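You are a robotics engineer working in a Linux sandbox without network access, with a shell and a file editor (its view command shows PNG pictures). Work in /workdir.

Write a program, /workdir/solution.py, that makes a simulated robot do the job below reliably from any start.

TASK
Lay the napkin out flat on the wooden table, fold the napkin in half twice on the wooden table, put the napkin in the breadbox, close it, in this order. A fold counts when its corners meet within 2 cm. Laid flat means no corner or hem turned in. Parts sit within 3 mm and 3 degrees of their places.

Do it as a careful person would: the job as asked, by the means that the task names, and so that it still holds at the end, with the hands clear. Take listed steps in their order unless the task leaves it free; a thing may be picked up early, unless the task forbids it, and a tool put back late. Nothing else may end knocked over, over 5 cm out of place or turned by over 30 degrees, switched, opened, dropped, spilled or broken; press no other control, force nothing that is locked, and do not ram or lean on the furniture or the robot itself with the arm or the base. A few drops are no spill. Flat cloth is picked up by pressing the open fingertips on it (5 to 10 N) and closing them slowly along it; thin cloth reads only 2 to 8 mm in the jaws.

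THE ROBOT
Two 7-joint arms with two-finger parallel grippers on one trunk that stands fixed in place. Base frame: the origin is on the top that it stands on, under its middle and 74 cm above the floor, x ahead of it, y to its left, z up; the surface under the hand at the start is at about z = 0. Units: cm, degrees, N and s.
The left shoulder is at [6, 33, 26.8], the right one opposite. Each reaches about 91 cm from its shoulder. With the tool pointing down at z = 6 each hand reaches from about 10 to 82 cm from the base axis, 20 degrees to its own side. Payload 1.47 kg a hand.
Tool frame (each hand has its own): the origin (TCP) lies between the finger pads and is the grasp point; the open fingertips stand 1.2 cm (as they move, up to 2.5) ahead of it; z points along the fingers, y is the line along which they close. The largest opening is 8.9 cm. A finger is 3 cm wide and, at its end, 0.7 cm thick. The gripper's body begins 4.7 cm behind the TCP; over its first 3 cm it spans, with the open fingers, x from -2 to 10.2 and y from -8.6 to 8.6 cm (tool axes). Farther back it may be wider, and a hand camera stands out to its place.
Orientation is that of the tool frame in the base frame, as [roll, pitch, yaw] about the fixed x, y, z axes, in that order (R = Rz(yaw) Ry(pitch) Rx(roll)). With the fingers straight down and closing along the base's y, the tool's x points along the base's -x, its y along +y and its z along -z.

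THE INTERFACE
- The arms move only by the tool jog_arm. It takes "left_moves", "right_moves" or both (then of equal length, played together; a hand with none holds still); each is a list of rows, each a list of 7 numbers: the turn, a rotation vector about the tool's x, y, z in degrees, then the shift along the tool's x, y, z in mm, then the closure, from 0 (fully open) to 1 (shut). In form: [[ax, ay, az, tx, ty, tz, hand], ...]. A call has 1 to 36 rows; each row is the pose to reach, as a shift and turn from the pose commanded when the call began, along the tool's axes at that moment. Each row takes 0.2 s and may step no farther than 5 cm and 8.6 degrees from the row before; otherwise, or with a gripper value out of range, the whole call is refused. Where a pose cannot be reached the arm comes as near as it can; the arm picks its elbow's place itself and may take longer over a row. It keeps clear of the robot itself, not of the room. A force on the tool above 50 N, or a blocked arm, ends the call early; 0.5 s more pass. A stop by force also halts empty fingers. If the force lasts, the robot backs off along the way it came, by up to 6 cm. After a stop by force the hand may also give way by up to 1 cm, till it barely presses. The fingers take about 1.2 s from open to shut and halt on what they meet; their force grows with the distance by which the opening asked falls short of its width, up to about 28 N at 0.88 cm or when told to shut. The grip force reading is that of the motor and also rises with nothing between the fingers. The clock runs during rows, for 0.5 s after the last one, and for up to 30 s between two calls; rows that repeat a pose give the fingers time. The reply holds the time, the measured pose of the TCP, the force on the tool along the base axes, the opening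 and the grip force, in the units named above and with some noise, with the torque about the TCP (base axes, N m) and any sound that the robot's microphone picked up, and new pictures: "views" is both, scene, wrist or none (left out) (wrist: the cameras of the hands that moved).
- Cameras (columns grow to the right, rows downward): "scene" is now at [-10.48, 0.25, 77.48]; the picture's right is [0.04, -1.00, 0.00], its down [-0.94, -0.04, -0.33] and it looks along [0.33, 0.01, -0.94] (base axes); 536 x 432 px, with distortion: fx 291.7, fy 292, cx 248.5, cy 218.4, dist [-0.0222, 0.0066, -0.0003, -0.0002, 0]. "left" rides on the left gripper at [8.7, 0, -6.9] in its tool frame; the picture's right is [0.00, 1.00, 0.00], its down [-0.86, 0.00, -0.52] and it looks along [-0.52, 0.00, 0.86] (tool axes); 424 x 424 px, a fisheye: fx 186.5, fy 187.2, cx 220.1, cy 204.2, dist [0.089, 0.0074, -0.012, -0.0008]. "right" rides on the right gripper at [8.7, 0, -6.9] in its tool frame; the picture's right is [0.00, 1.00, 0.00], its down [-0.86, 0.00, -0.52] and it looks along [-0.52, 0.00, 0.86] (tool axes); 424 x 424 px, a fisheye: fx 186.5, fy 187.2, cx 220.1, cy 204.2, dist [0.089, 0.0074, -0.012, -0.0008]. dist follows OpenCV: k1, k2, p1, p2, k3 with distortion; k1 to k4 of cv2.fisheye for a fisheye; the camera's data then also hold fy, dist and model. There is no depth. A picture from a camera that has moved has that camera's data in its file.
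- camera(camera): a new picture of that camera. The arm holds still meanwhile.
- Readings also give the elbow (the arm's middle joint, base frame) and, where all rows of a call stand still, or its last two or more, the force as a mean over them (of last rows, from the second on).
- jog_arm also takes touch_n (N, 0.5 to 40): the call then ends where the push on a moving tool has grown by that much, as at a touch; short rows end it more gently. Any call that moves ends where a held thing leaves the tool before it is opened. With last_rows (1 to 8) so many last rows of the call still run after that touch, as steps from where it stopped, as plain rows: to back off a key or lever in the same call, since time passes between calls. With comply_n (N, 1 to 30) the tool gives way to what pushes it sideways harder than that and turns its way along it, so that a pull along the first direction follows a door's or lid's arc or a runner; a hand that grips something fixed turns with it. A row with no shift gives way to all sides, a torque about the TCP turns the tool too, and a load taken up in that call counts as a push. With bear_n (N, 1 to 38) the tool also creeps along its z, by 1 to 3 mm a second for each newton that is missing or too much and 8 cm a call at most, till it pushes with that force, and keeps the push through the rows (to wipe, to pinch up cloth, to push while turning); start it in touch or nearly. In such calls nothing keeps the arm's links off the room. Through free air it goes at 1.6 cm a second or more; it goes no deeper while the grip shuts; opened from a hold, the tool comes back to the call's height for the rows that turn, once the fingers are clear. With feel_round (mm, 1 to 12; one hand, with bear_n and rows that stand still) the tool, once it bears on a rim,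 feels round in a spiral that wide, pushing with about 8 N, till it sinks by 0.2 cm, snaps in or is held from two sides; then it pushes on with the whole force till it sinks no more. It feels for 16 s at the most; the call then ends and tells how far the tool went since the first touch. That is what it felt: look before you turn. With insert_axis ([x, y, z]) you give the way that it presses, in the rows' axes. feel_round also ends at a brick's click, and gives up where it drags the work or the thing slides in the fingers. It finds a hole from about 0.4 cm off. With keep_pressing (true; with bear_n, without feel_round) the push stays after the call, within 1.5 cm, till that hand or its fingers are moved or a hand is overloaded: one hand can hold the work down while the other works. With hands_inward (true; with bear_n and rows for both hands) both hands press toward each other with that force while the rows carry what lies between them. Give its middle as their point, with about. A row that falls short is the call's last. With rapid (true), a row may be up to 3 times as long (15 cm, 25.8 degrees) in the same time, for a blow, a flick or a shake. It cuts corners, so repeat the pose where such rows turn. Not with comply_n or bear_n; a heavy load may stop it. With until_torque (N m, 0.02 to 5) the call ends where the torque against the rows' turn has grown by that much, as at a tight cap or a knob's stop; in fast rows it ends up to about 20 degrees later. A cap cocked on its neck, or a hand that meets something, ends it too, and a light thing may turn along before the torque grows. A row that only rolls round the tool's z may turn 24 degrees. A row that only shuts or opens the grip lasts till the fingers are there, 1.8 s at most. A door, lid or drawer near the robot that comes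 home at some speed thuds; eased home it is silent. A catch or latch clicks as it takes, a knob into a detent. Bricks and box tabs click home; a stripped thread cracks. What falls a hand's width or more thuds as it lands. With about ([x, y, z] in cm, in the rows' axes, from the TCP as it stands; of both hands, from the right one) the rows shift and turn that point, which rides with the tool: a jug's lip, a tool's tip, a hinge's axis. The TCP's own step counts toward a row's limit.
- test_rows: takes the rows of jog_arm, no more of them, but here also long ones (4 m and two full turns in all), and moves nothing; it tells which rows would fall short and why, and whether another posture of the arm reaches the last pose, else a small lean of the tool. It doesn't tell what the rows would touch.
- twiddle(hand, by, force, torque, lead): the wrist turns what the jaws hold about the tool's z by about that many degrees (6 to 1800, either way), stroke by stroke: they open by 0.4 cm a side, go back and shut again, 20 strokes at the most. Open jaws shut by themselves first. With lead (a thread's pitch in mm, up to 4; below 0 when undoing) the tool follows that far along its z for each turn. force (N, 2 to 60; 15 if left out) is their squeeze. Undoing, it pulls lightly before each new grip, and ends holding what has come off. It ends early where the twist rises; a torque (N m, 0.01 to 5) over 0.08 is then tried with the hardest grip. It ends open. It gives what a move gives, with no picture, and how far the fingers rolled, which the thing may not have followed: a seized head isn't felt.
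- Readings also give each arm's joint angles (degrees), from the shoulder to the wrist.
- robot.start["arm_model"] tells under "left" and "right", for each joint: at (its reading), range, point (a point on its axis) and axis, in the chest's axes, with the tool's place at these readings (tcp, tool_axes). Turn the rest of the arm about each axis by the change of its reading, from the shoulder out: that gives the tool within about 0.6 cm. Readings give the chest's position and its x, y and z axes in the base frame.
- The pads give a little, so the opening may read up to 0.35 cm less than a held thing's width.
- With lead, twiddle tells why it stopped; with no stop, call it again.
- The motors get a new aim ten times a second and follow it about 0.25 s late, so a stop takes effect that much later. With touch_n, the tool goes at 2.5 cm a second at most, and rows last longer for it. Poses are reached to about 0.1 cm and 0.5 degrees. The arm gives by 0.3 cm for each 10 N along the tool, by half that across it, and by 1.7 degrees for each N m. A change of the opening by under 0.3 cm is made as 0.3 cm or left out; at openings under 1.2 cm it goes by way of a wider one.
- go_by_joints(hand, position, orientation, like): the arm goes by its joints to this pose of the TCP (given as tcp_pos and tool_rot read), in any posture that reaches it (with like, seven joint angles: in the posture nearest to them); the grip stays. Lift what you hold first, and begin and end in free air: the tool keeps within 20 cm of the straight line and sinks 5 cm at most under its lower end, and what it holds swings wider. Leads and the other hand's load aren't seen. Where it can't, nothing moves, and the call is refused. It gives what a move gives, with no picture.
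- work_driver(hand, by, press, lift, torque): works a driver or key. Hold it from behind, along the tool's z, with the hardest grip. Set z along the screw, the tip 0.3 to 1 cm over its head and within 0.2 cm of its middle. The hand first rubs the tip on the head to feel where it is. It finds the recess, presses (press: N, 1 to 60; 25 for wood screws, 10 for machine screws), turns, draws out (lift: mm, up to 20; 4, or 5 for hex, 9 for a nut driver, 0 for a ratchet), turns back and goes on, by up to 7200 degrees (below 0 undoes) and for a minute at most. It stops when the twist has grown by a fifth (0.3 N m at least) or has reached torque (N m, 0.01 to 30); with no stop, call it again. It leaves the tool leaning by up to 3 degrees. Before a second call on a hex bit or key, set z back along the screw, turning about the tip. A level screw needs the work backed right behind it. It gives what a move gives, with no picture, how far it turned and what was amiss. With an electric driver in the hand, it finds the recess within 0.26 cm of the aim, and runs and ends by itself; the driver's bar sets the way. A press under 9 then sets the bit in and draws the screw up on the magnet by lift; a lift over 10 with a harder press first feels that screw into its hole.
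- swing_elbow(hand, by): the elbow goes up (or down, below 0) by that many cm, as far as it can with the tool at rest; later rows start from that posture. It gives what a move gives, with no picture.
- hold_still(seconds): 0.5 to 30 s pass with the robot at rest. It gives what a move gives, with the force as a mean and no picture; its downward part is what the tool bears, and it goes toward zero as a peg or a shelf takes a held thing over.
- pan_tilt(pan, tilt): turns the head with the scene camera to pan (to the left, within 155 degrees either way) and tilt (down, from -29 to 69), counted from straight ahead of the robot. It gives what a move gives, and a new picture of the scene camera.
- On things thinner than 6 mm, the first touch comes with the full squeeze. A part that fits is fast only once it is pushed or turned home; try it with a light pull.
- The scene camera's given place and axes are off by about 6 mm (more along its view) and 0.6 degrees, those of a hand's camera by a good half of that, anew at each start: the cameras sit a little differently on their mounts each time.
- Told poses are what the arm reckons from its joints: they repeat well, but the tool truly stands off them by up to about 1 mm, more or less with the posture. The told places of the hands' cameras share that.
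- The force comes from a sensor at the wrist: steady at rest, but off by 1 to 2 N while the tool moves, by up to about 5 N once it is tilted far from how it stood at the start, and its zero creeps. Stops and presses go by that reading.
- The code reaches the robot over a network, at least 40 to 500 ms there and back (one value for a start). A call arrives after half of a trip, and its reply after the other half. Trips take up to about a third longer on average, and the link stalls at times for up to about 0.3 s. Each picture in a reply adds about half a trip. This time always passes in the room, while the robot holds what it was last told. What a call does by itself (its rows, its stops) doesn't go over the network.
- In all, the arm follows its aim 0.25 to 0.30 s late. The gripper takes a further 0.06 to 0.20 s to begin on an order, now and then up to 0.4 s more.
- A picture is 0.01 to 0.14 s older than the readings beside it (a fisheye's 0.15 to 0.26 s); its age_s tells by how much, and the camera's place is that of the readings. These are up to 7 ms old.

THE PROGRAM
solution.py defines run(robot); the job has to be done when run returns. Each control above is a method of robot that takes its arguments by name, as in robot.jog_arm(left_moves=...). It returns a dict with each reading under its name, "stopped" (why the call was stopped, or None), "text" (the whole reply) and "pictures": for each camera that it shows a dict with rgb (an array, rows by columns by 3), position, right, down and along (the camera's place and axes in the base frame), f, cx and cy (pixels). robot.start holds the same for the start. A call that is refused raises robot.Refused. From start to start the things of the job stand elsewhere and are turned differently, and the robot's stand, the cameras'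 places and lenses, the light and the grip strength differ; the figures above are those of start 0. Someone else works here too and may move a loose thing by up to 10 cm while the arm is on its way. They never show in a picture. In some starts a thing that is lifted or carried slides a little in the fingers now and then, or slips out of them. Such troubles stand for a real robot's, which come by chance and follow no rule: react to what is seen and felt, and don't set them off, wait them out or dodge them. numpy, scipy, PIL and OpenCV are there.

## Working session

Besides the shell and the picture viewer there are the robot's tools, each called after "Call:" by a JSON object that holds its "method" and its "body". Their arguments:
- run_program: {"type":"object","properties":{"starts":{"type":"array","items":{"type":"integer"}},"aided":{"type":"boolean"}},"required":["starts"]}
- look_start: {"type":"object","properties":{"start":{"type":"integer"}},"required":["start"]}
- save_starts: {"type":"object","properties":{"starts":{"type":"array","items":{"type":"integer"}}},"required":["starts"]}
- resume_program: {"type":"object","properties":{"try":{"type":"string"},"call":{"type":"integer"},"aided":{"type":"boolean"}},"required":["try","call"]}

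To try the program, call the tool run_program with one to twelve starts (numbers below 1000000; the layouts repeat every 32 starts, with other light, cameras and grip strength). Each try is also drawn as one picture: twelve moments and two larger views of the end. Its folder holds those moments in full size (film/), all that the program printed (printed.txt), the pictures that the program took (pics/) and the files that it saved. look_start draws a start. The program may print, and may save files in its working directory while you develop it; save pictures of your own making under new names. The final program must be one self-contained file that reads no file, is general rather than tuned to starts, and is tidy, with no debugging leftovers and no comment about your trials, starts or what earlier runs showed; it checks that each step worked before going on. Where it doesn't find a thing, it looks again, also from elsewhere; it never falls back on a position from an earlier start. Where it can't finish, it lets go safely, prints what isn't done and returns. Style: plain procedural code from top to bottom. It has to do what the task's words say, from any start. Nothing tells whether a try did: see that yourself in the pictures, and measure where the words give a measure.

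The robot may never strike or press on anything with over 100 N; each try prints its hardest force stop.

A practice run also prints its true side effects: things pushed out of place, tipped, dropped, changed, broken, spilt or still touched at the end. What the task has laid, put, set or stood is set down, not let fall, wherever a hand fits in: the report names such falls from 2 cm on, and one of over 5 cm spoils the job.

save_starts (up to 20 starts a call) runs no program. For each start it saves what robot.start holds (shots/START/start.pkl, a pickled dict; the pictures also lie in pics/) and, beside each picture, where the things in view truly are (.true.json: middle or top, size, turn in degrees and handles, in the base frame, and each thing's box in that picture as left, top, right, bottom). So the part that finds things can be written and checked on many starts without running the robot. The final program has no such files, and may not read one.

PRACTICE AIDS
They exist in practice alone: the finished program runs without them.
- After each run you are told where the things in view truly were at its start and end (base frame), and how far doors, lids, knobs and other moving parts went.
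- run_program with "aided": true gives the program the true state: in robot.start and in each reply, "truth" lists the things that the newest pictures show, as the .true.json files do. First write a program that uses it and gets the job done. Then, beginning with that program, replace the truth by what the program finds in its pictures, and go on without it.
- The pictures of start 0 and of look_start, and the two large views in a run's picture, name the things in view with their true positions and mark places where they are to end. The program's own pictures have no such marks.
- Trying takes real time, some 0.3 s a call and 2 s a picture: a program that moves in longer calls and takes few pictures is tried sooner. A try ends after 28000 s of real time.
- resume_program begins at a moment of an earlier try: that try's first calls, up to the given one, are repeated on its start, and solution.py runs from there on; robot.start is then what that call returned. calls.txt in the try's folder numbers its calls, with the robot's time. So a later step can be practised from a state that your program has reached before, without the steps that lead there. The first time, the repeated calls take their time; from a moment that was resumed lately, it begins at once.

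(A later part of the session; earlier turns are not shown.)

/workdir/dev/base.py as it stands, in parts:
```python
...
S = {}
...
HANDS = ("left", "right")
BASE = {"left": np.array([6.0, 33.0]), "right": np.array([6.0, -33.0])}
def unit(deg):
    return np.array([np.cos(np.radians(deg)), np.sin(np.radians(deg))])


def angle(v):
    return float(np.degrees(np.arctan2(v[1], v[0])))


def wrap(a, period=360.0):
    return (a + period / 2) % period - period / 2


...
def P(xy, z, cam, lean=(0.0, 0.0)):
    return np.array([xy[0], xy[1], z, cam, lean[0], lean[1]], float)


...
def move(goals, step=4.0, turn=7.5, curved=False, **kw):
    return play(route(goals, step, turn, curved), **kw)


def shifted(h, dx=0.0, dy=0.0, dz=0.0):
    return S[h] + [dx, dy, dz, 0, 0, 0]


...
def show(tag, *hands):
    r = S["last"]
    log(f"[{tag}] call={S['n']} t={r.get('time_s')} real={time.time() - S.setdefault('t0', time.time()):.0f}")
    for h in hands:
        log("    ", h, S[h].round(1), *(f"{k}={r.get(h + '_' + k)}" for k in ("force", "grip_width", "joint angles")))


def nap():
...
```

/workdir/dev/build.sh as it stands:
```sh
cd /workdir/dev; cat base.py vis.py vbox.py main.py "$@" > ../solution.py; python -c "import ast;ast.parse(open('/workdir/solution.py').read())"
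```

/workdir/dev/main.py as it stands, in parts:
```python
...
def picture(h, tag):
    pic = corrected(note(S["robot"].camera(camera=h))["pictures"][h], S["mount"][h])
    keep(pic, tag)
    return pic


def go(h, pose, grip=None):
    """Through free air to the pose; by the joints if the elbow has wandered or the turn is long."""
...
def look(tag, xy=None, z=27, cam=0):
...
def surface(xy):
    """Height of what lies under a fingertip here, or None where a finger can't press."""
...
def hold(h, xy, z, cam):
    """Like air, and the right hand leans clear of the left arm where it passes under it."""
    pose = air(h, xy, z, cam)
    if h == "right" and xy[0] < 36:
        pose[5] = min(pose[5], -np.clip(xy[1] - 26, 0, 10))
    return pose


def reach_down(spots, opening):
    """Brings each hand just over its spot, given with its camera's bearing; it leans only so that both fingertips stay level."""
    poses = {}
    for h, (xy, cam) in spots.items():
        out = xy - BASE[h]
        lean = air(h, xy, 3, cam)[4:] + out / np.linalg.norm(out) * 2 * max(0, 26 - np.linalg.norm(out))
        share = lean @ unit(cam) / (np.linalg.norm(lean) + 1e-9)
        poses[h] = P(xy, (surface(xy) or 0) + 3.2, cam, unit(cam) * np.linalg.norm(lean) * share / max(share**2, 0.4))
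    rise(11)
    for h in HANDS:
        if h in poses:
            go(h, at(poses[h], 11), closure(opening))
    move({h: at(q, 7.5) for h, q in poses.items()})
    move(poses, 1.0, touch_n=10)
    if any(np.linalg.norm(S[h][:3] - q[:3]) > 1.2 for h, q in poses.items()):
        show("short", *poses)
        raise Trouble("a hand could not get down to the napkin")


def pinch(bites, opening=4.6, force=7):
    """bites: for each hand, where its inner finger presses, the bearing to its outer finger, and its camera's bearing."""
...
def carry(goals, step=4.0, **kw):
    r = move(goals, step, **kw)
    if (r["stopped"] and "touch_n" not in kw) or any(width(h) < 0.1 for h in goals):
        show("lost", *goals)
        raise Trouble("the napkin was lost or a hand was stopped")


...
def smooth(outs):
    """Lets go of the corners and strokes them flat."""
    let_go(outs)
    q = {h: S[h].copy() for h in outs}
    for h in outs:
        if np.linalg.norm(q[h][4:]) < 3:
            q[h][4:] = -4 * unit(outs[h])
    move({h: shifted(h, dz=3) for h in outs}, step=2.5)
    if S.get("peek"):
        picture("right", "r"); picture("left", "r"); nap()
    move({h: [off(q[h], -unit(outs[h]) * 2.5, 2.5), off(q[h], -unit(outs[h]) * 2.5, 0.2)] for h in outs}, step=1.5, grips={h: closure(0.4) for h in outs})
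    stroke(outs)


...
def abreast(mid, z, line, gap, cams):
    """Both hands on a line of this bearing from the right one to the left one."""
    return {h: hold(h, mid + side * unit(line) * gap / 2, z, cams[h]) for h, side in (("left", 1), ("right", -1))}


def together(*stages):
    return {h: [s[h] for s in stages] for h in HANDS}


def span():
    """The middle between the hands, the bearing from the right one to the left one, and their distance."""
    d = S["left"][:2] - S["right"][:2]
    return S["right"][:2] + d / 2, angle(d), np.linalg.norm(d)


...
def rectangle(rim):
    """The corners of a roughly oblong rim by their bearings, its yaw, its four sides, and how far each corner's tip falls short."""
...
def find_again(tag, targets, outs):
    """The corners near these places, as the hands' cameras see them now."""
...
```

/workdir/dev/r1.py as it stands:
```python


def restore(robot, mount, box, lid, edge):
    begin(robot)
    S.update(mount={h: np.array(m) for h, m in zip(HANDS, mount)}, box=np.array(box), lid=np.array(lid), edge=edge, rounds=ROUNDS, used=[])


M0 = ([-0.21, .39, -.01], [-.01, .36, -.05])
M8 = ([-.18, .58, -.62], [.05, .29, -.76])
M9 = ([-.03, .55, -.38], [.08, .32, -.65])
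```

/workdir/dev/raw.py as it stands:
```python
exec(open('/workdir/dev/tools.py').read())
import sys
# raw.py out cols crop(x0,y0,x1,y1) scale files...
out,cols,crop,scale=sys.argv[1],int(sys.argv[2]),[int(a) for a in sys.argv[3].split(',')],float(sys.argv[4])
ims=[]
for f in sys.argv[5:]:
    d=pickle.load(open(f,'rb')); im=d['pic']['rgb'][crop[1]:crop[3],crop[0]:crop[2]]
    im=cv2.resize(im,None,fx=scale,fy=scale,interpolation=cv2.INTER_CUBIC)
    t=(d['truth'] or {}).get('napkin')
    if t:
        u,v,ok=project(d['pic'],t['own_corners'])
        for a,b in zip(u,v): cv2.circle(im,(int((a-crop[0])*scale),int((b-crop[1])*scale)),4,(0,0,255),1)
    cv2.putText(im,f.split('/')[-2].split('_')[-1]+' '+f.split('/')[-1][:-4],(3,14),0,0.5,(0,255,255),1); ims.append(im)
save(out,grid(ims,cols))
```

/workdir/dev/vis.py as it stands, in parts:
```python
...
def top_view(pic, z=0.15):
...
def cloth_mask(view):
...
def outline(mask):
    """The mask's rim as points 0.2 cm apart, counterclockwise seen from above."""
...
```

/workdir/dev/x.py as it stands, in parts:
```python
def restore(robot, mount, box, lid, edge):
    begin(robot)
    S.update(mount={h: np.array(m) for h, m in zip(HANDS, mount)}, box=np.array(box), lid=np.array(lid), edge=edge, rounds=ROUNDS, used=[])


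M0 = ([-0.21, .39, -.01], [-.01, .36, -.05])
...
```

View /tmp/a.png

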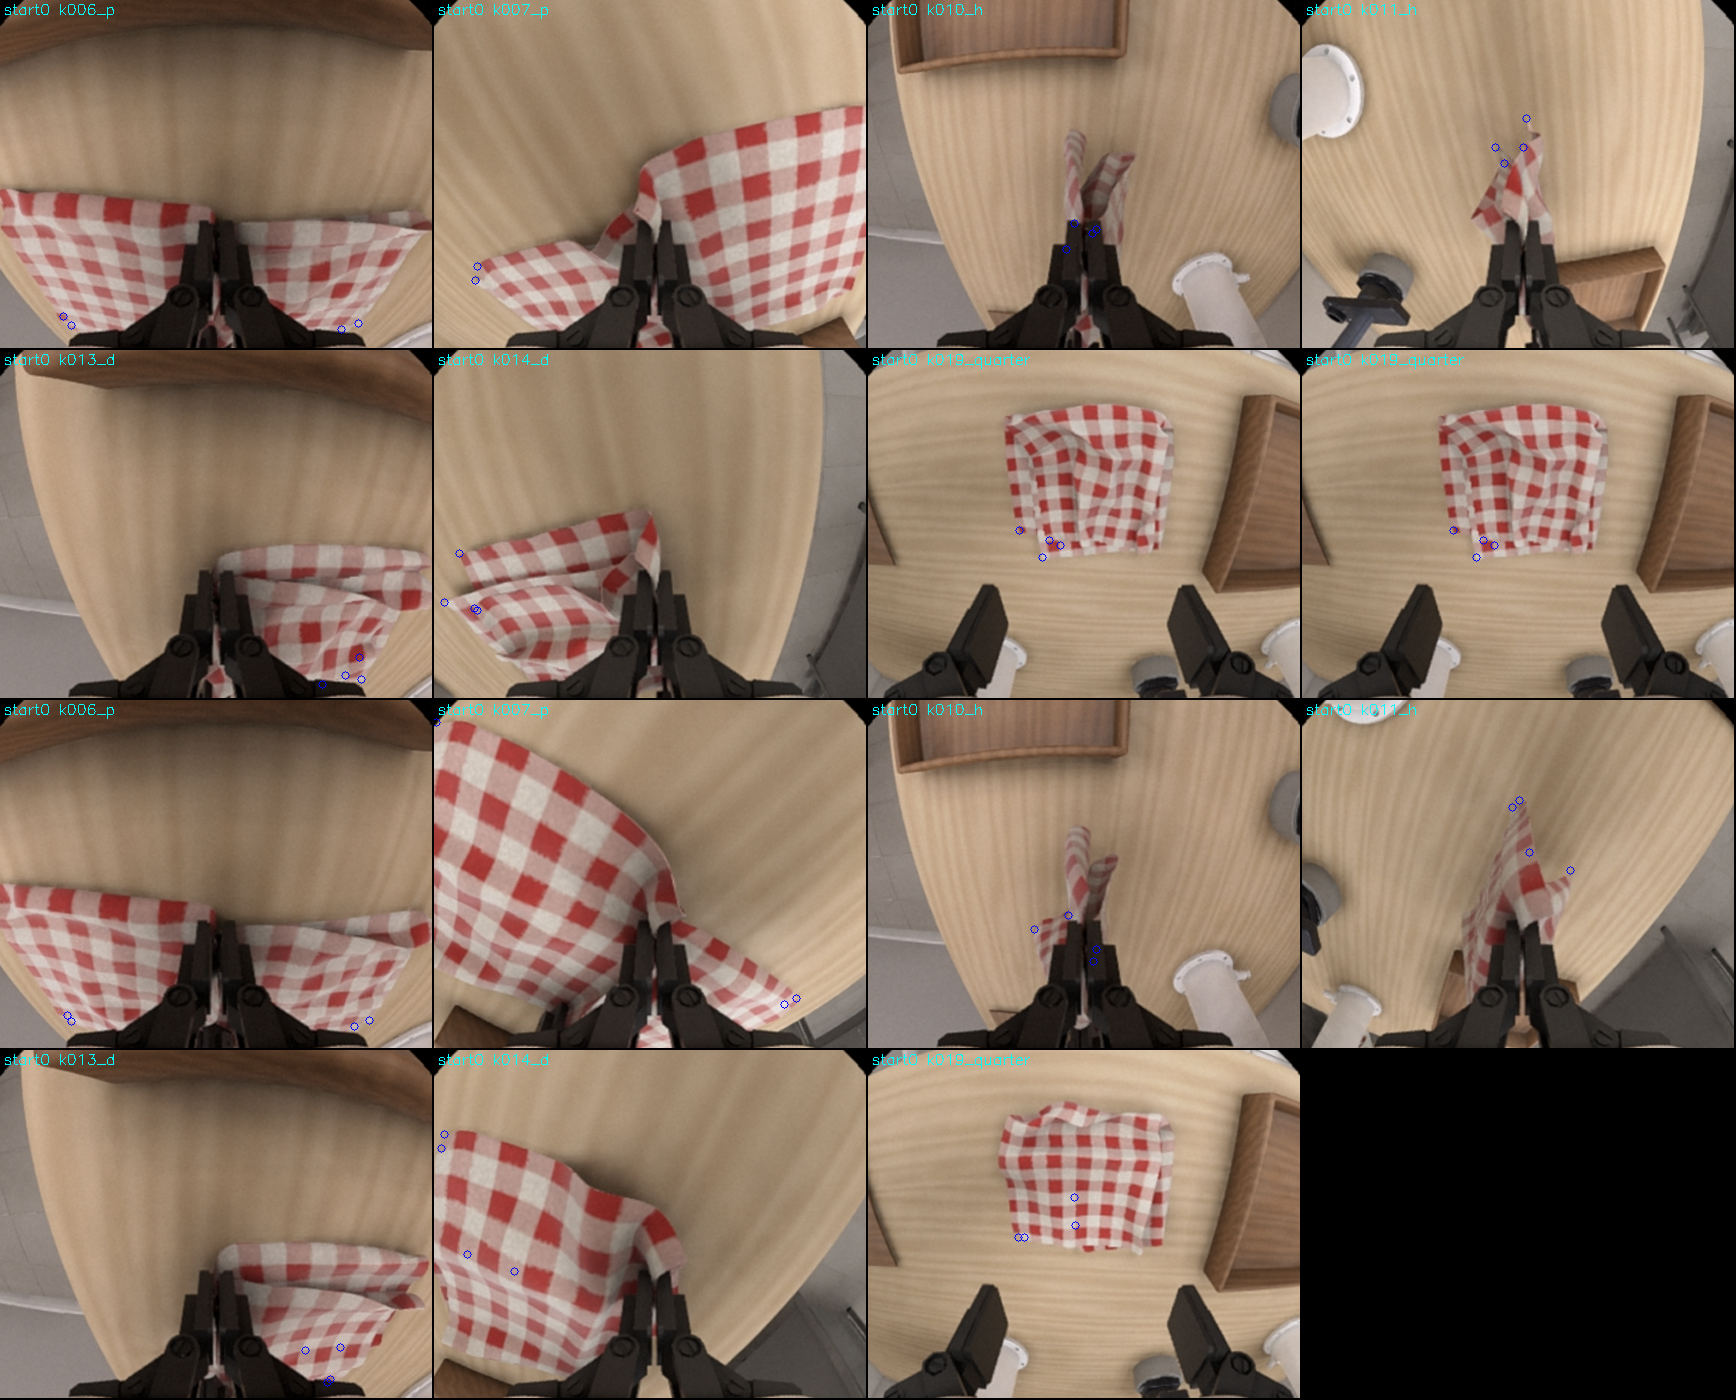

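```bash
cd /workdir/dev && cat > r3.py <<'E'


def flip(tag, targets, outs, insets, cams, looks=(0.42, 0.78)):
    """Carries the held corners over the crease onto their partners, which the hands' cameras find again on the way."""
    start, gap = {h: S[h] for h in HANDS}, span()[2]

    def stage(t, lift=0.0):
        p = {h: start[h][:2] + t * (targets[h] + insets[h] - start[h][:2]) for h in HANDS}
        run = np.linalg.norm(targets["left"] + insets["left"] - start["left"][:2])
        z = 3.3 + lift + min((t * run + start["left"][2] - 3.3), (1 - t) * run * 1.1)
        return abreast((p["left"] + p["right"]) / 2, z, angle(p["left"] - p["right"]), gap, {h: start[h][3] + t * wrap(cams[h] - start[h][3]) for h in HANDS})

    for t in looks:
        carry(together(stage(t), stage(t)), 2.5)
        show("look", *HANDS)
        targets = find_again(tag, targets, outs)
    carry(together(stage(0.92, 0.6), stage(1), stage(1)), 2)
    show("down", *HANDS)
    picture("right", tag + "d"); picture("left", tag + "d"); nap()


def fold_diag(r, bite=4.4, skew=28):
    c, yaw = r["corners"], r["yaw"]
    spots = {"left": np.array([bite, bite]) / 2**0.5, "right": np.array([bite * 0.8, -bite * 0.55])}
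    world = lambda v: v[0] * unit(yaw) + v[1] * unit(yaw + 90)
    pinch({"left": (c[45] - world(spots["left"]), yaw + 45, yaw + 135), "right": (c[-45] - world(spots["right"]), yaw - skew, yaw - skew - 90)}, bite + 1.2)
    picture("right", "Bp"); picture("left", "Bp"); nap()
    pull = max(0.0, 27.5 - c[135][0]) * unit(yaw)
    carry({h: [hold(h, S[h][:2] + t * pull, z, S[h][3]) for t, z in ((0.15, 4.5), (1.0, 5.5))] for h in HANDS}, 2.5)
    insets = {h: world(spots[h] * [1, -1]) * 0.93 for h in HANDS}
    flip("B", {"right": c[-135] + pull, "left": c[135] + pull}, {"right": -135 + yaw, "left": 135 + yaw}, insets, {"right": yaw + skew - 90, "left": yaw + 45})
    smooth({"left": yaw + 135, "right": yaw + 180 + skew})
    return rectangle(outline(cloth_mask(look("quarter", [37, c[135][1] - 8], 18))))
E
cat r1.py r3.py > x.py && cat >> x.py <<'E'


def run(robot):
    restore(robot, M0, [38.1, -13.9, 0], [38.9, 58, 0], 54.4)
    S["peek"] = True
    r = rectangle(outline(cloth_mask(top_view(picture("left", "half"), 0.4))))
    fold_diag(r)
E
sh build.sh x.py
```

```text
(no output)
```

Call:
{"method": "resume_program", "body": {"try": "018_start0", "call": 74, "aided": true}}

```text
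start 0: the program ran to its end; ended at 220 s after 31 calls; force stops 0; side effects: none; picture: runs/023_start0/film.png
truly, at the start (base frame, cm): napkin middle [7.6, 58.5, 1.8], its own corners [[5.6, 62.8, 0.1], [13.8, 66.0, 1.2], [14.9, 55.0, 0.4], [-1.5, 51.3, 0.1]], 27% lying open; wooden table top [15.3, 16.0, 0.0], turned -90.0 degrees; breadbox inside top [38.3, -14.0, 0.6], turned 90.0 degrees; breadbox lid middle [39.3, 58.0, 2.1], turned 90.0 degrees; breadbox middle [38.3, -14.0, 2.5], turned 90.0 degrees
truly, at the end (base frame, cm): napkin middle [35.4, 13.2, 0.5], its own corners [[27.9, 20.8, 0.3], [31.0, 18.6, 1.1], [28.0, 22.0, 2.0], [28.8, 21.9, 0.1]], 25% lying open; wooden table top [15.3, 16.0, 0.0], turned -90.0 degrees; breadbox inside top [38.3, -14.0, 0.6], turned 90.0 degrees; breadbox lid middle [39.3, 58.0, 2.1], turned 90.0 degrees; breadbox middle [38.3, -14.0, 2.5], turned 90.0 degrees
```

```bash
cd /workdir/runs; cat 023*/log.txt; cat 023*/printed.txt | tail; cd ../dev; python raw.py /tmp/a.png 4 40,40,400,330 1.2 ../runs/023_start0/k0*.pkl
```

```text
   rect {45: [53.1, 21.3], 135: [18.3, 23.1], -135: [18.0, 6.6], -45: [52.6, 5.8]} yaw -1 sides [34.8 16.5 34.6 15.5] short [ 0.1  1.  -0.6  0.8] area 556 dent 0.6
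[pinch] call=6 t=190.8 real=-0
     left [ 50.4  18.4   2.6 133.2  -0.6   0.2] force=[-0.1, 0.1, 6.2] grip_width=0.25 joint angles=[12.4, 19.5, 5.6, 129.7, -3.8, 30.3, 154.2]
     right [  49.7    8.3    2.7 -119.3   -0.5   -0.2] force=[0.7, -0.3, 7.2] grip_width=0.31 joint angles=[28.9, 40.9, 17.2, 95.4, -16.0, 45.7, 172.7]
     napkin [[18.5, 21.3, 0.4], [50.4, 18.5, 0.1], [50.1, 18.8, 0.2], [19.4, 22.4, 0.3]] 0.46 2.6 apart [ 0.4  1.4 30.9 31.2 31.7 32. ]
   SHORT right 0.7461475605533956 [  58.9    8.     5.5 -119.3    0.     0. ] [  58.7    7.9    4.8 -119.4    0.5   -0.2] ["left joints allow a turn about the tool's z of: [360.0, -60.0]", "right joints allow a turn about the tool's z of: [30.0, -360.0]"]
[look] call=10 t=195.9 real=58
     left [47.3 19.1 17.3 96.5  0.6  1. ] force=[4.0, 5.8, -0.4] grip_width=0.25 joint angles=[8.0, -2.5, 10.1, 129.2, 1.9, 53.5, 113.5]
     right [ 46.8   8.1  17.1 -95.5  -0.7  -0.6] force=[-4.3, -5.7, -0.8] grip_width=0.31 joint angles=[28.0, 24.2, 20.5, 96.3, -9.6, 60.3, 146.9]
   target left [27.5 22.8] [27.9 21.9]
   target right [27.2  6.4] [27.2  6.5]
     napkin [[27.9, 20.7, 0.4], [47.3, 19.1, 14.7], [47.2, 19.5, 14.9], [28.9, 21.7, 0.3]] 0.29 16.7 apart [ 0.5  1.4 23.5 23.5 24.2 24.2]
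[look] call=13 t=198.9 real=93
     left [37.4 19.2 10.2 63.8  0.5  1.1] force=[11.0, 12.2, -0.3] grip_width=0.25 joint angles=[13.7, -12.1, 9.8, 152.6, 5.2, 39.4, 83.0]
     right [ 36.2   8.2  10.2 -74.8  -0.3  -0.6] force=[-10.9, -12.2, -0.4] grip_width=0.31 joint angles=[27.3, 18.8, 27.8, 117.8, -12.0, 45.4, 137.1]
   target left [27.9 21.9] [27.8 21.9]
   target right [27.2  6.5] [27.1  6.5]
     napkin [[27.9, 20.7, 0.4], [37.4, 19.1, 7.7], [37.6, 19.5, 7.8], [28.9, 21.7, 0.3]] 0.26 9.8 apart [ 0.5  1.4 11.6 11.7 12.1 12.3]
   SHORT left 0.6482278788991032 [30.6 19.   3.3 43.5  0.   0. ] [31.2 19.   3.5 43.7  0.6  0.2] ["left joints allow a turn about the tool's z of: [260.0, -130.0]", "right joints allow a turn about the tool's z of: [90.0, -50.0]"]
   SHORT right 0.8681117542425092 [ 30.4   8.6   3.3 -63.5   0.    0. ] [ 29.6   8.7   3.4 -61.9  -0.8   0.5] ["left joints allow a turn about the tool's z of: [260.0, -130.0]", "right joints allow a turn about the tool's z of: [90.0, -50.0]"]
[down] call=16 t=201.9 real=131
     left [31.2 19.   3.5 43.7  0.6  0.2] force=[18.7, 10.4, 6.4] grip_width=0.25 joint angles=[19.1, -8.9, 10.9, 165.3, 5.3, 23.9, 68.7]
     right [ 29.6   8.7   3.4 -61.9  -0.8   0.5] force=[-18.2, -10.9, 1.2] grip_width=0.31 joint angles=[32.9, 22.8, 27.7, 126.0, -20.0, 35.2, 137.2]
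     napkin [[27.9, 20.7, 0.5], [31.2, 19.0, 1.0], [31.5, 19.2, 1.1], [28.8, 21.7, 0.4]] 0.24 3.2 apart [0.4 1.3 3.7 3.7 3.7 3.9]
     napkin [[27.9, 20.8, 0.4], [31.0, 18.6, 1.1], [28.4, 21.3, 2.6], [28.8, 21.9, 0.2]] 0.25 3.2 apart [1.4 2.3 2.5 3.9 4.  4.1]
   SHORT left 3.2349103329436892 [32.8 17.3  3.5 43.8  2.8 -2.9] [31.7 19.   6.  44.2  2.3  0.7] ['left hand out of reach, approached as far as the arm can: row 1 (row 1: the arm would meet the other arm; short by 0.7 cm and 1.0 degrees)', "left joints allow a turn about the tool's z of: [290.0, -140.0]", "right joints allow a turn about the tool's z of: [50.0, -50.0]"]
   SHORT right 3.0146748224224806 [ 31.8   9.8   3.5 -61.5   3.6   1.8] [ 30.2   8.9   6.  -60.4   0.6  -0.3] ['left hand out of reach, approached as far as the arm can: row 1 (row 1: the arm would meet the other arm; short by 0.7 cm and 1.0 degrees)', "left joints allow a turn about the tool's z of: [290.0, -140.0]", "right joints allow a turn about the tool's z of: [50.0, -50.0]"]
     napkin [[27.9, 20.8, 0.3], [31.0, 18.6, 1.1], [28.0, 22.0, 2.0], [28.8, 21.9, 0.1]] 0.25 3.2 apart [1.4 2.1 2.1 3.9 4.1 4.6]
[quarter] call=31 t=219.4 real=215
     napkin [[27.9, 20.8, 0.3], [31.0, 18.6, 1.1], [28.0, 22.0, 2.0], [28.8, 21.9, 0.1]] 0.25 3.2 apart [1.4 2.1 2.1 3.9 4.1 4.6]
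   rect {45: [45.3, 20.5], 135: [28.1, 23.0], -135: [25.5, 6.1], -45: [42.8, 3.2]} yaw -8 sides [17.4 17.  17.5 17.5] short [ 0.7 -0.2  0.1  1.5] area 299 dent 0.9
```

View /tmp/a.png

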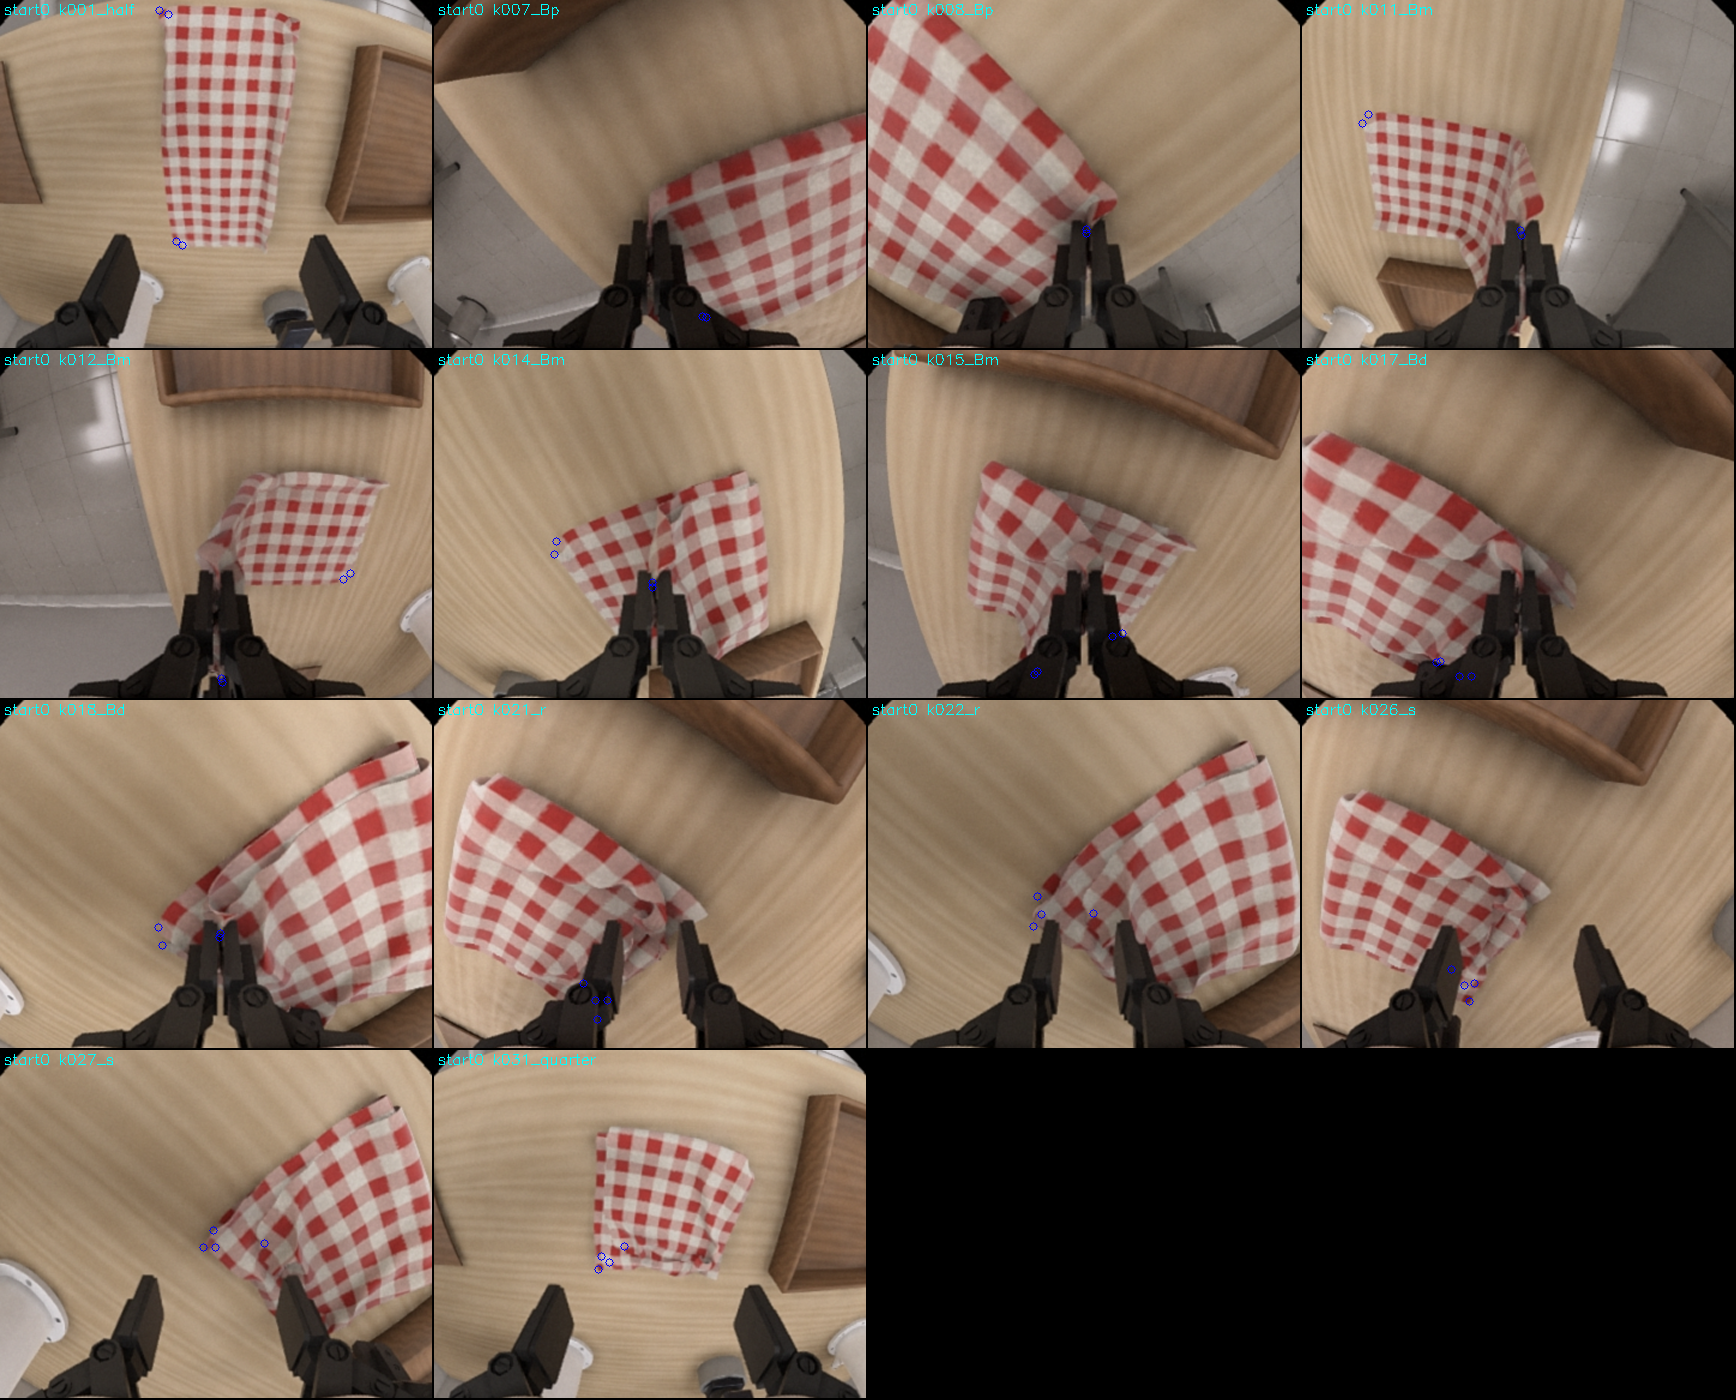

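```bash
cd /workdir/runs; grep -h -A2 "taut" 014*/log.txt 012*/log.txt 011*/log.txt | head -30; python - <<'E'
import cv2,glob
fs=sorted(glob.glob('/workdir/runs/023_start0/film/*'))
print(fs)
E
```

```text
[taut] call=46 t=123.1 real=350
     left [53.1  1.2 38.5 11.6  0.2  0. ] force=[-0.5, 0.6, -0.3] grip_width=0.17 joint angles=[19.2, 23.7, 22.3, 61.2, -8.7, 96.7, 50.4]
     right [20.1  1.6 38.7 -7.9  0.2  0.5] force=[0.0, -0.3, 0.1] grip_width=0.2 joint angles=[37.5, -20.8, 23.6, 109.4, 8.1, 90.3, 67.7]
--
[taut] call=30 t=71.4 real=160
     left [55.2  6.8 38.5 12.1  0.6  0.2] force=[-1.5, -0.1, -0.6] grip_width=0.24 joint angles=[16.1, 20.4, 16.4, 65.3, -5.2, 95.4, 43.2]
     right [21.8  7.1 38.6 -3.6  0.3  0.7] force=[1.1, 0.0, -0.1] grip_width=0.2 joint angles=[37.1, -8.6, 28.2, 98.9, 4.1, 89.4, 68.6]
--
[taut] call=46 t=112.2 real=286
     left [54.4  6.9 38.5  0.7  0.6 -0.2] force=[0.0, 0.1, -0.3] grip_width=0.2 joint angles=[21.6, 18.1, 9.0, 68.0, -2.7, 94.8, 30.6]
     right [22.7  6.9 38.6 -1.3  0.1 -0. ] force=[-0.1, 0.1, -0.1] grip_width=0.16 joint angles=[27.7, -9.9, 35.2, 99.6, 5.8, 88.6, 63.7]
--
[taut] call=61 t=153.7 real=409
     left [53.8  6.7 38.6  4.5  0.4 -0.1] force=[-1.6, 0.2, -0.4] grip_width=0.16 joint angles=[12.7, 17.5, 21.2, 69.7, -6.1, 94.2, 37.0]
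     right [23.   7.  38.7 -2.7  0.3 -0. ] force=[1.5, 0.2, 0.0] grip_width=0.2 joint angles=[16.8, -10.7, 44.1, 98.7, 7.7, 89.2, 63.0]
--
[taut] call=37 t=98.5 real=272
     left [54.8 -3.4 38.7 18.  -1.9  2.1] force=[-0.8, 0.0, 0.0] grip_width=0.2 joint angles=[24.3, 33.1, 24.0, 47.5, -12.8, 98.6, 60.1]
     right [22.2 -3.3 38.6  4.4  0.3  0.1] force=[0.8, 0.1, -0.1] grip_width=0.17 joint angles=[33.2, -27.7, 20.1, 115.1, 9.4, 91.4, 47.0]
--
[taut] call=52 t=141.1 real=397
     left [54.  -3.2 38.6  0.  -5.   4.4] force=[-0.9, 0.1, -0.1] grip_width=0.17 joint angles=[13.5, 26.0, 35.9, 62.4, -15.4, 89.2, 44.9]
     right [22.9 -3.3 38.6 -0.3  0.2  0.1] force=[1.3, 0.0, 0.0] grip_width=0.2 joint angles=[21.5, -29.3, 27.5, 114.5, 13.2, 92.1, 46.6]
--
[taut] call=67 t=181.4 real=526
     left [ 53.9  -3.1  38.6 -43.   -5.2   4.1] force=[-1.1, -0.1, -0.2] grip_width=0.23 joint angles=[20.8, 23.9, 24.1, 62.8, -10.1, 88.4, -0.8]
     right [23.1 -3.1 38.7 45.3 -0.1  0.2] force=[1.2, 0.3, 0.3] grip_width=0.2 joint angles=[14.2, -30.9, 32.2, 113.9, 15.7, 92.9, -1.9]
--
[taut] call=83 t=223.6 real=656
     left [ 53.6  -3.5  38.5 -41.3  -4.6   3.6] force=[-2.2, -0.1, -0.5] grip_width=0.2 joint angles=[28.0, 23.8, 14.1, 61.8, -5.9, 89.3, -0.7]
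['/workdir/runs/023_start0/film/00_174s.png', '/workdir/runs/023_start0/film/01_174s.png', '/workdir/runs/023_start0/film/02_184s.png', '/workdir/runs/023_start0/film/03_184s.png', '/workdir/runs/023_start0/film/04_196s.png', '/workdir/runs/023_start0/film/05_196s.png', '/workdir/runs/023_start0/film/06_208s.png', '/workdir/runs/023_start0/film/07_208s.png', '/workdir/runs/023_start0/film/08_219s.png', '/workdir/runs/023_start0/film/09_219s.png', '/workdir/runs/023_start0/film/10_220s.png', '/workdir/runs/023_start0/film/11_220s.png']
```

View /workdir/runs/023_start0/film.png

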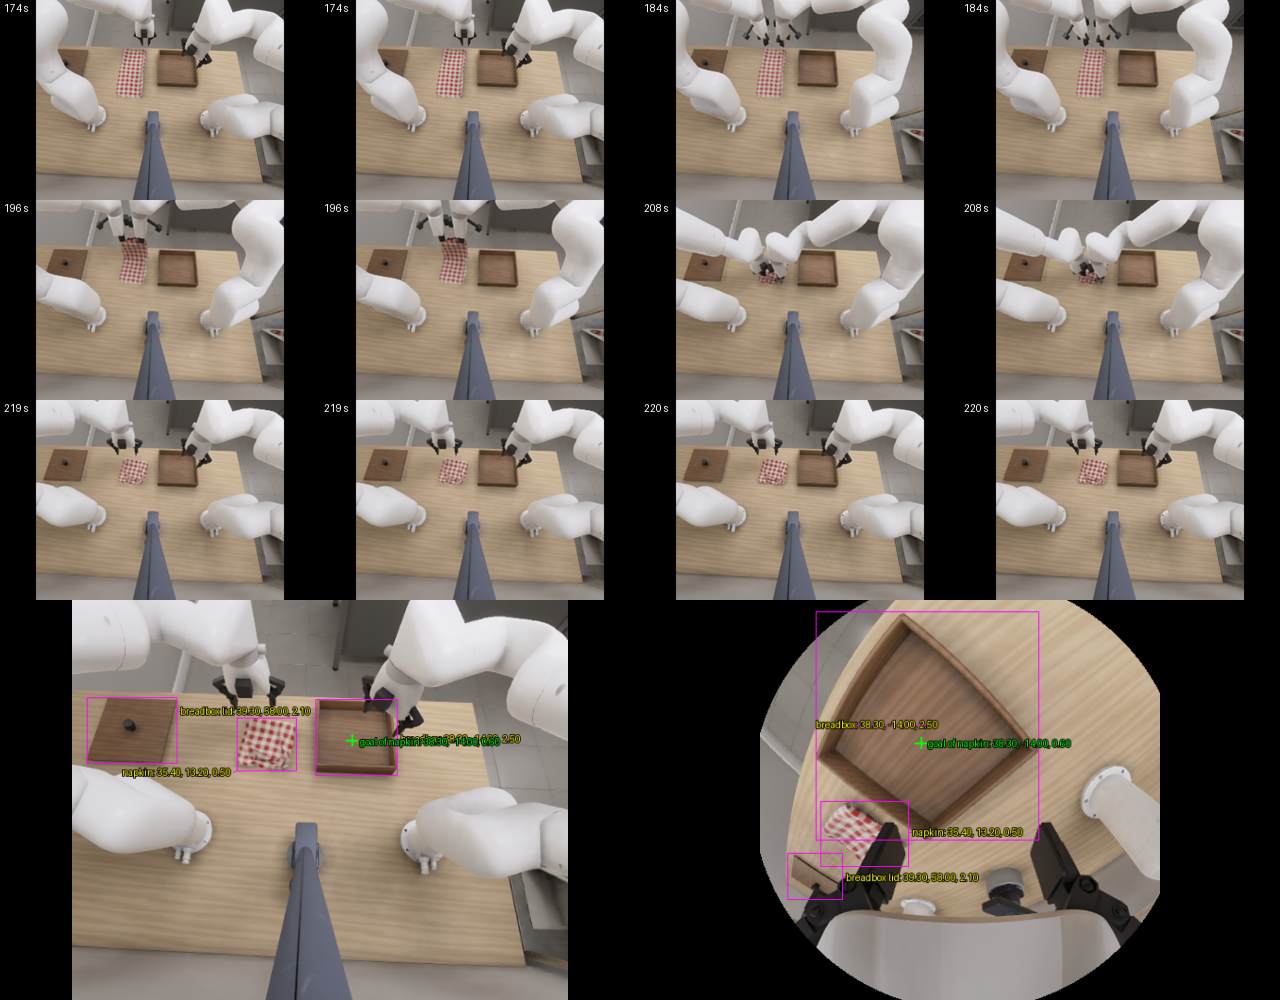

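```bash
cd /workdir/runs; python - <<'E'
import cv2,numpy as np
ims=[cv2.imread(f'023_start0/film/{n}') for n in ('02_184s.png','04_196s.png','06_208s.png','08_219s.png')]
print(ims[0].shape)
h,w=ims[0].shape[:2]
out=[cv2.resize(i[0:int(h*0.5),int(w*0.2):int(w*0.62)],None,fx=3,fy=3,interpolation=cv2.INTER_CUBIC) for i in ims]
cv2.imwrite('/tmp/a.png',np.vstack([np.hstack(out[:2]),np.hstack(out[2:])]))
E
```

```text
(400, 640, 3)
```

View /tmp/a.png

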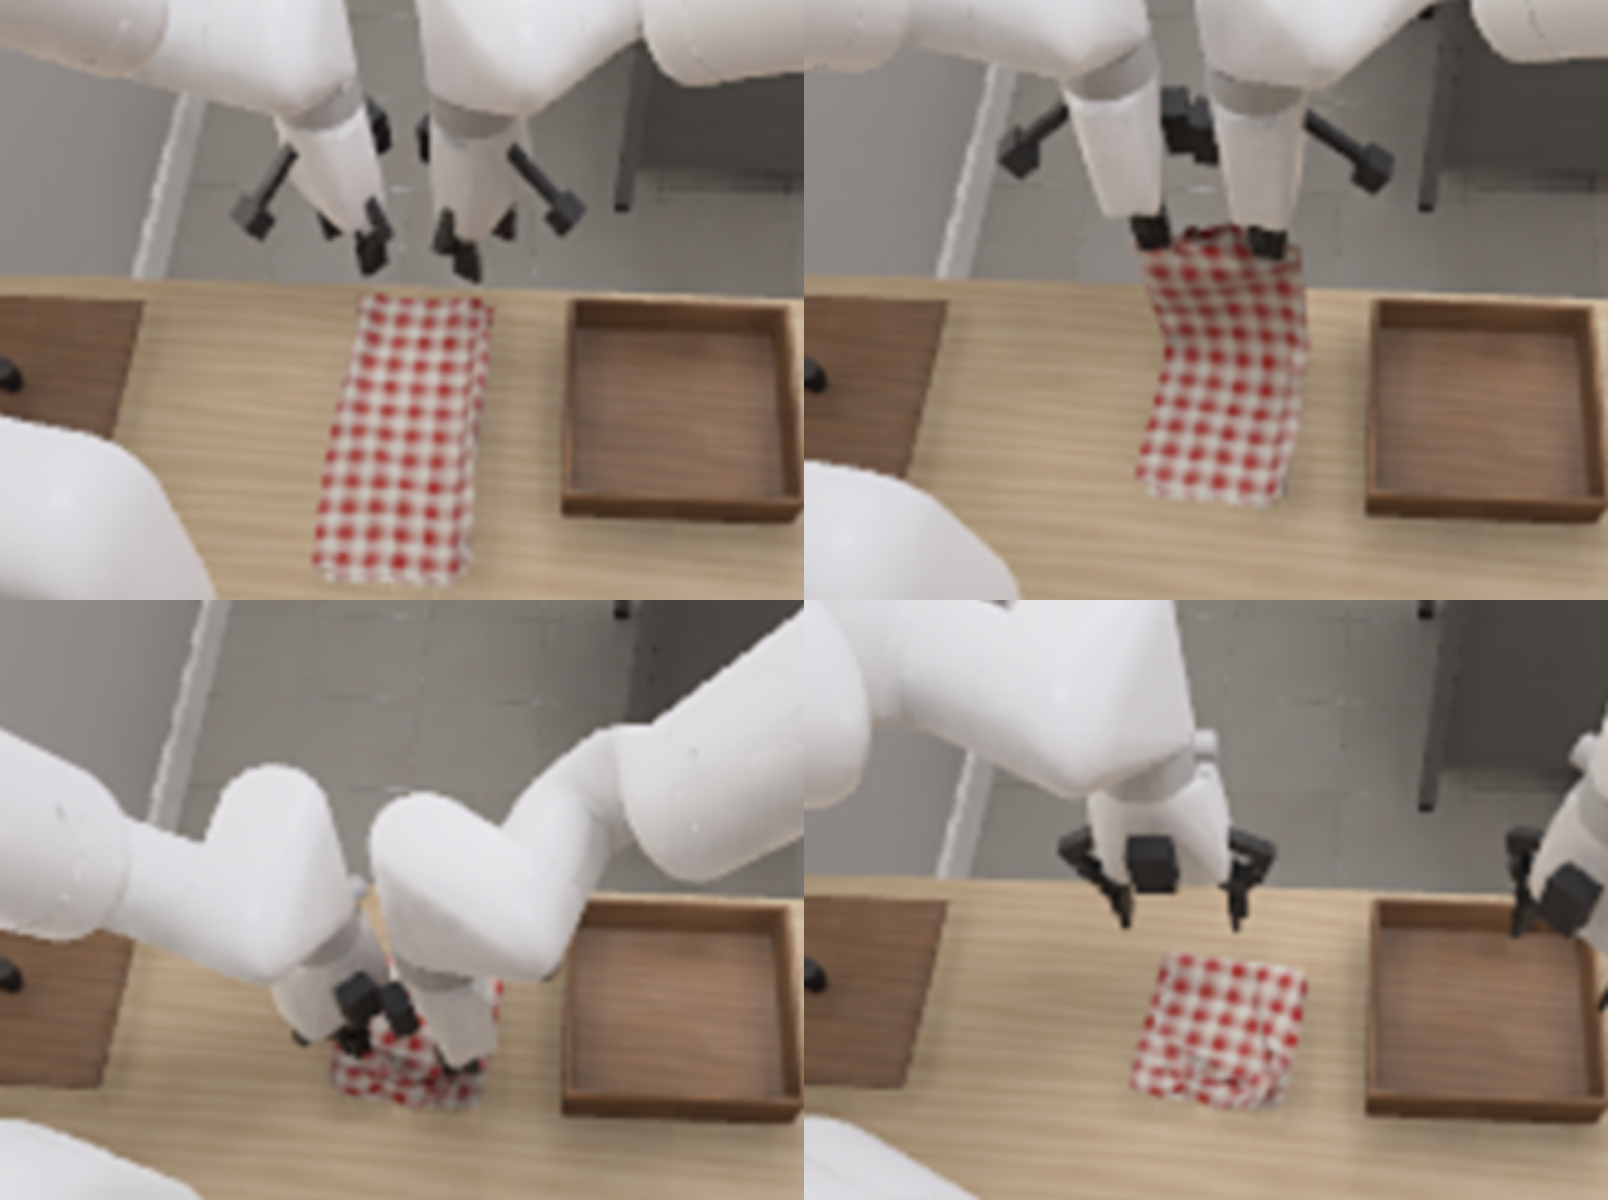

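```bash
cd /workdir/dev && python - <<'E'
s=open('main.py').read()
s=s.replace('''        poses[h] = P(xy, (surface(xy) or 0) + 3.2, cam, unit(cam) * np.linalg.norm(lean) * share / max(share**2, 0.4))
''','''        poses[h] = P(xy, (surface(xy) or 0) + 3.2, cam, unit(cam) * (np.linalg.norm(lean) * share / max(share**2, 0.4) + 6 * close))
''')
s=s.replace('''    poses = {}
    for h, (xy, cam) in spots.items():
        out = xy - BASE[h]''','''    poses, close = {}, len(spots) == 2 and np.linalg.norm(spots["left"][0] - spots["right"][0]) < 16
    for h, (xy, cam) in spots.items():
        out = xy - BASE[h]''')
s=s.replace('''    return {h: hold(h, mid + side * unit(line) * gap / 2, z, cams[h]) for h, side in (("left", 1), ("right", -1))}''',
'''    return {h: hold(h, mid + side * unit(line) * gap / 2, z, cams[h]) + np.r_[0, 0, 0, 0, unit(cams[h]) * 8 * (gap < 16)] for h, side in (("left", 1), ("right", -1))}''')
s=s.replace('''        if np.linalg.norm(q[h][4:]) < 3:
            q[h][4:] = -4 * unit(outs[h])''','''        q[h][4:] -= unit(outs[h]) * (q[h][4:] @ unit(outs[h]) + S.get("tip", 4))''')
open('main.py','w').write(s)
s=open('r3.py').read()
s=s.replace('''    carry({h: [hold(h, S[h][:2] + t * pull, z, S[h][3]) for t, z in ((0.15, 4.5), (1.0, 5.5))] for h in HANDS}, 2.5)
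''','''    (mid, line, gap), cams = span(), {h: S[h][3] for h in HANDS}
    carry(together(abreast(mid + 0.15 * pull, 4.5, line, gap, cams), abreast(mid + pull, 5.5, line, gap, cams)), 2.5)
''')
s+='''

def stow_near(r, bite=4.8, skew=28):
    c, yaw = r["corners"], r["yaw"]
    spots = {"left": np.array([-bite, bite]) / 2**0.5, "right": np.array([-bite * 0.8, -bite * 0.5])}
    world = lambda v: v[0] * unit(yaw) + v[1] * unit(yaw + 90)
    pinch({"left": (c[135] - world(spots["left"]), yaw + 135, yaw + 45), "right": (c[-135] - world(spots["right"]), yaw + 180 + skew, yaw + skew - 90)}, bite + 1.2)
    picture("right", "Cp"); picture("left", "Cp"); nap()
    (mid, line, gap), box, turn = span(), S["box"][:2], S["box"][2]
    cams = {h: S[h][3] for h in HANDS}
    turned = {h: cams[h] + turn - yaw for h in HANDS}
    carry(together(abreast(mid + [1, 0], 8, line, gap, cams), abreast(mid + [7, 0], 18, line, gap, cams), abreast(mid + [9, -3], 24, line, gap, cams),
                   abreast(box + 8.5 * unit(turn), 24, line + turn - yaw, gap, turned)), 2.2)
    picture("right", "Ch"); picture("left", "Ch"); nap()
    carry(together(*[abreast(box + s * unit(turn), z, line + turn - yaw, gap, turned) for s, z in ((8.5, 19), (7, 15.8), (-2, 7), (-5.6, 4.4))]), 2.0)
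    show("down", *HANDS)
    picture("right", "Cd"); picture("left", "Cd"); nap()
    smooth({"left": turn + 135, "right": turn + 180 + skew})
    move({h: shifted(h, dz=8) for h in HANDS}, 2.5)
    go("right", P([36, box[1] - 28], 24, -45), 0)
    go("left", P(box - [4, 0], 19, 0), 0)
    pic = picture("left", "stowed"); nap()
    return rectangle(outline(cloth_mask(top_view(pic, 1.0))))
'''
open('r3.py','w').write(s)
E
cat r1.py r3.py > x.py && cat >> x.py <<'E'


def run(robot):
    restore(robot, M0, [38.1, -13.9, 0], [38.9, 58, 0], 54.4)
    S["peek"], S["tip"] = True, 2
    r = rectangle(outline(cloth_mask(top_view(picture("left", "half"), 0.4))))
    stow_near(fold_diag(r))
E
sh build.sh x.py
```

```text
(no output)
```

Call:
{"method": "resume_program", "body": {"try": "018_start0", "call": 74, "aided": true}}

```text
start 0: the program ran to its end; ended at 263 s after 57 calls; force stops 0; side effects: none; picture: runs/024_start0/film.png
truly, at the start (base frame, cm): napkin middle [7.6, 58.5, 1.8], its own corners [[5.6, 62.8, 0.1], [13.8, 66.0, 1.2], [14.9, 55.0, 0.4], [-1.5, 51.3, 0.1]], 27% lying open; wooden table top [15.3, 16.0, 0.0], turned -90.0 degrees; breadbox inside top [38.3, -14.0, 0.6], turned 90.0 degrees; breadbox lid middle [39.3, 58.0, 2.1], turned 90.0 degrees; breadbox middle [38.3, -14.0, 2.5], turned 90.0 degrees
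truly, at the end (base frame, cm): napkin middle [39.1, -9.2, 2.1], its own corners [[44.0, 2.4, 0.1], [45.0, -21.3, 1.1], [27.8, -6.1, 1.7], [46.9, 1.3, 0.1]], 34% lying open; wooden table top [15.3, 16.0, 0.0], turned -90.0 degrees; breadbox inside top [38.3, -14.0, 0.6], turned 90.0 degrees; breadbox lid middle [39.3, 58.0, 2.1], turned 90.0 degrees; breadbox middle [38.3, -14.0, 2.5], turned 90.0 degrees
```

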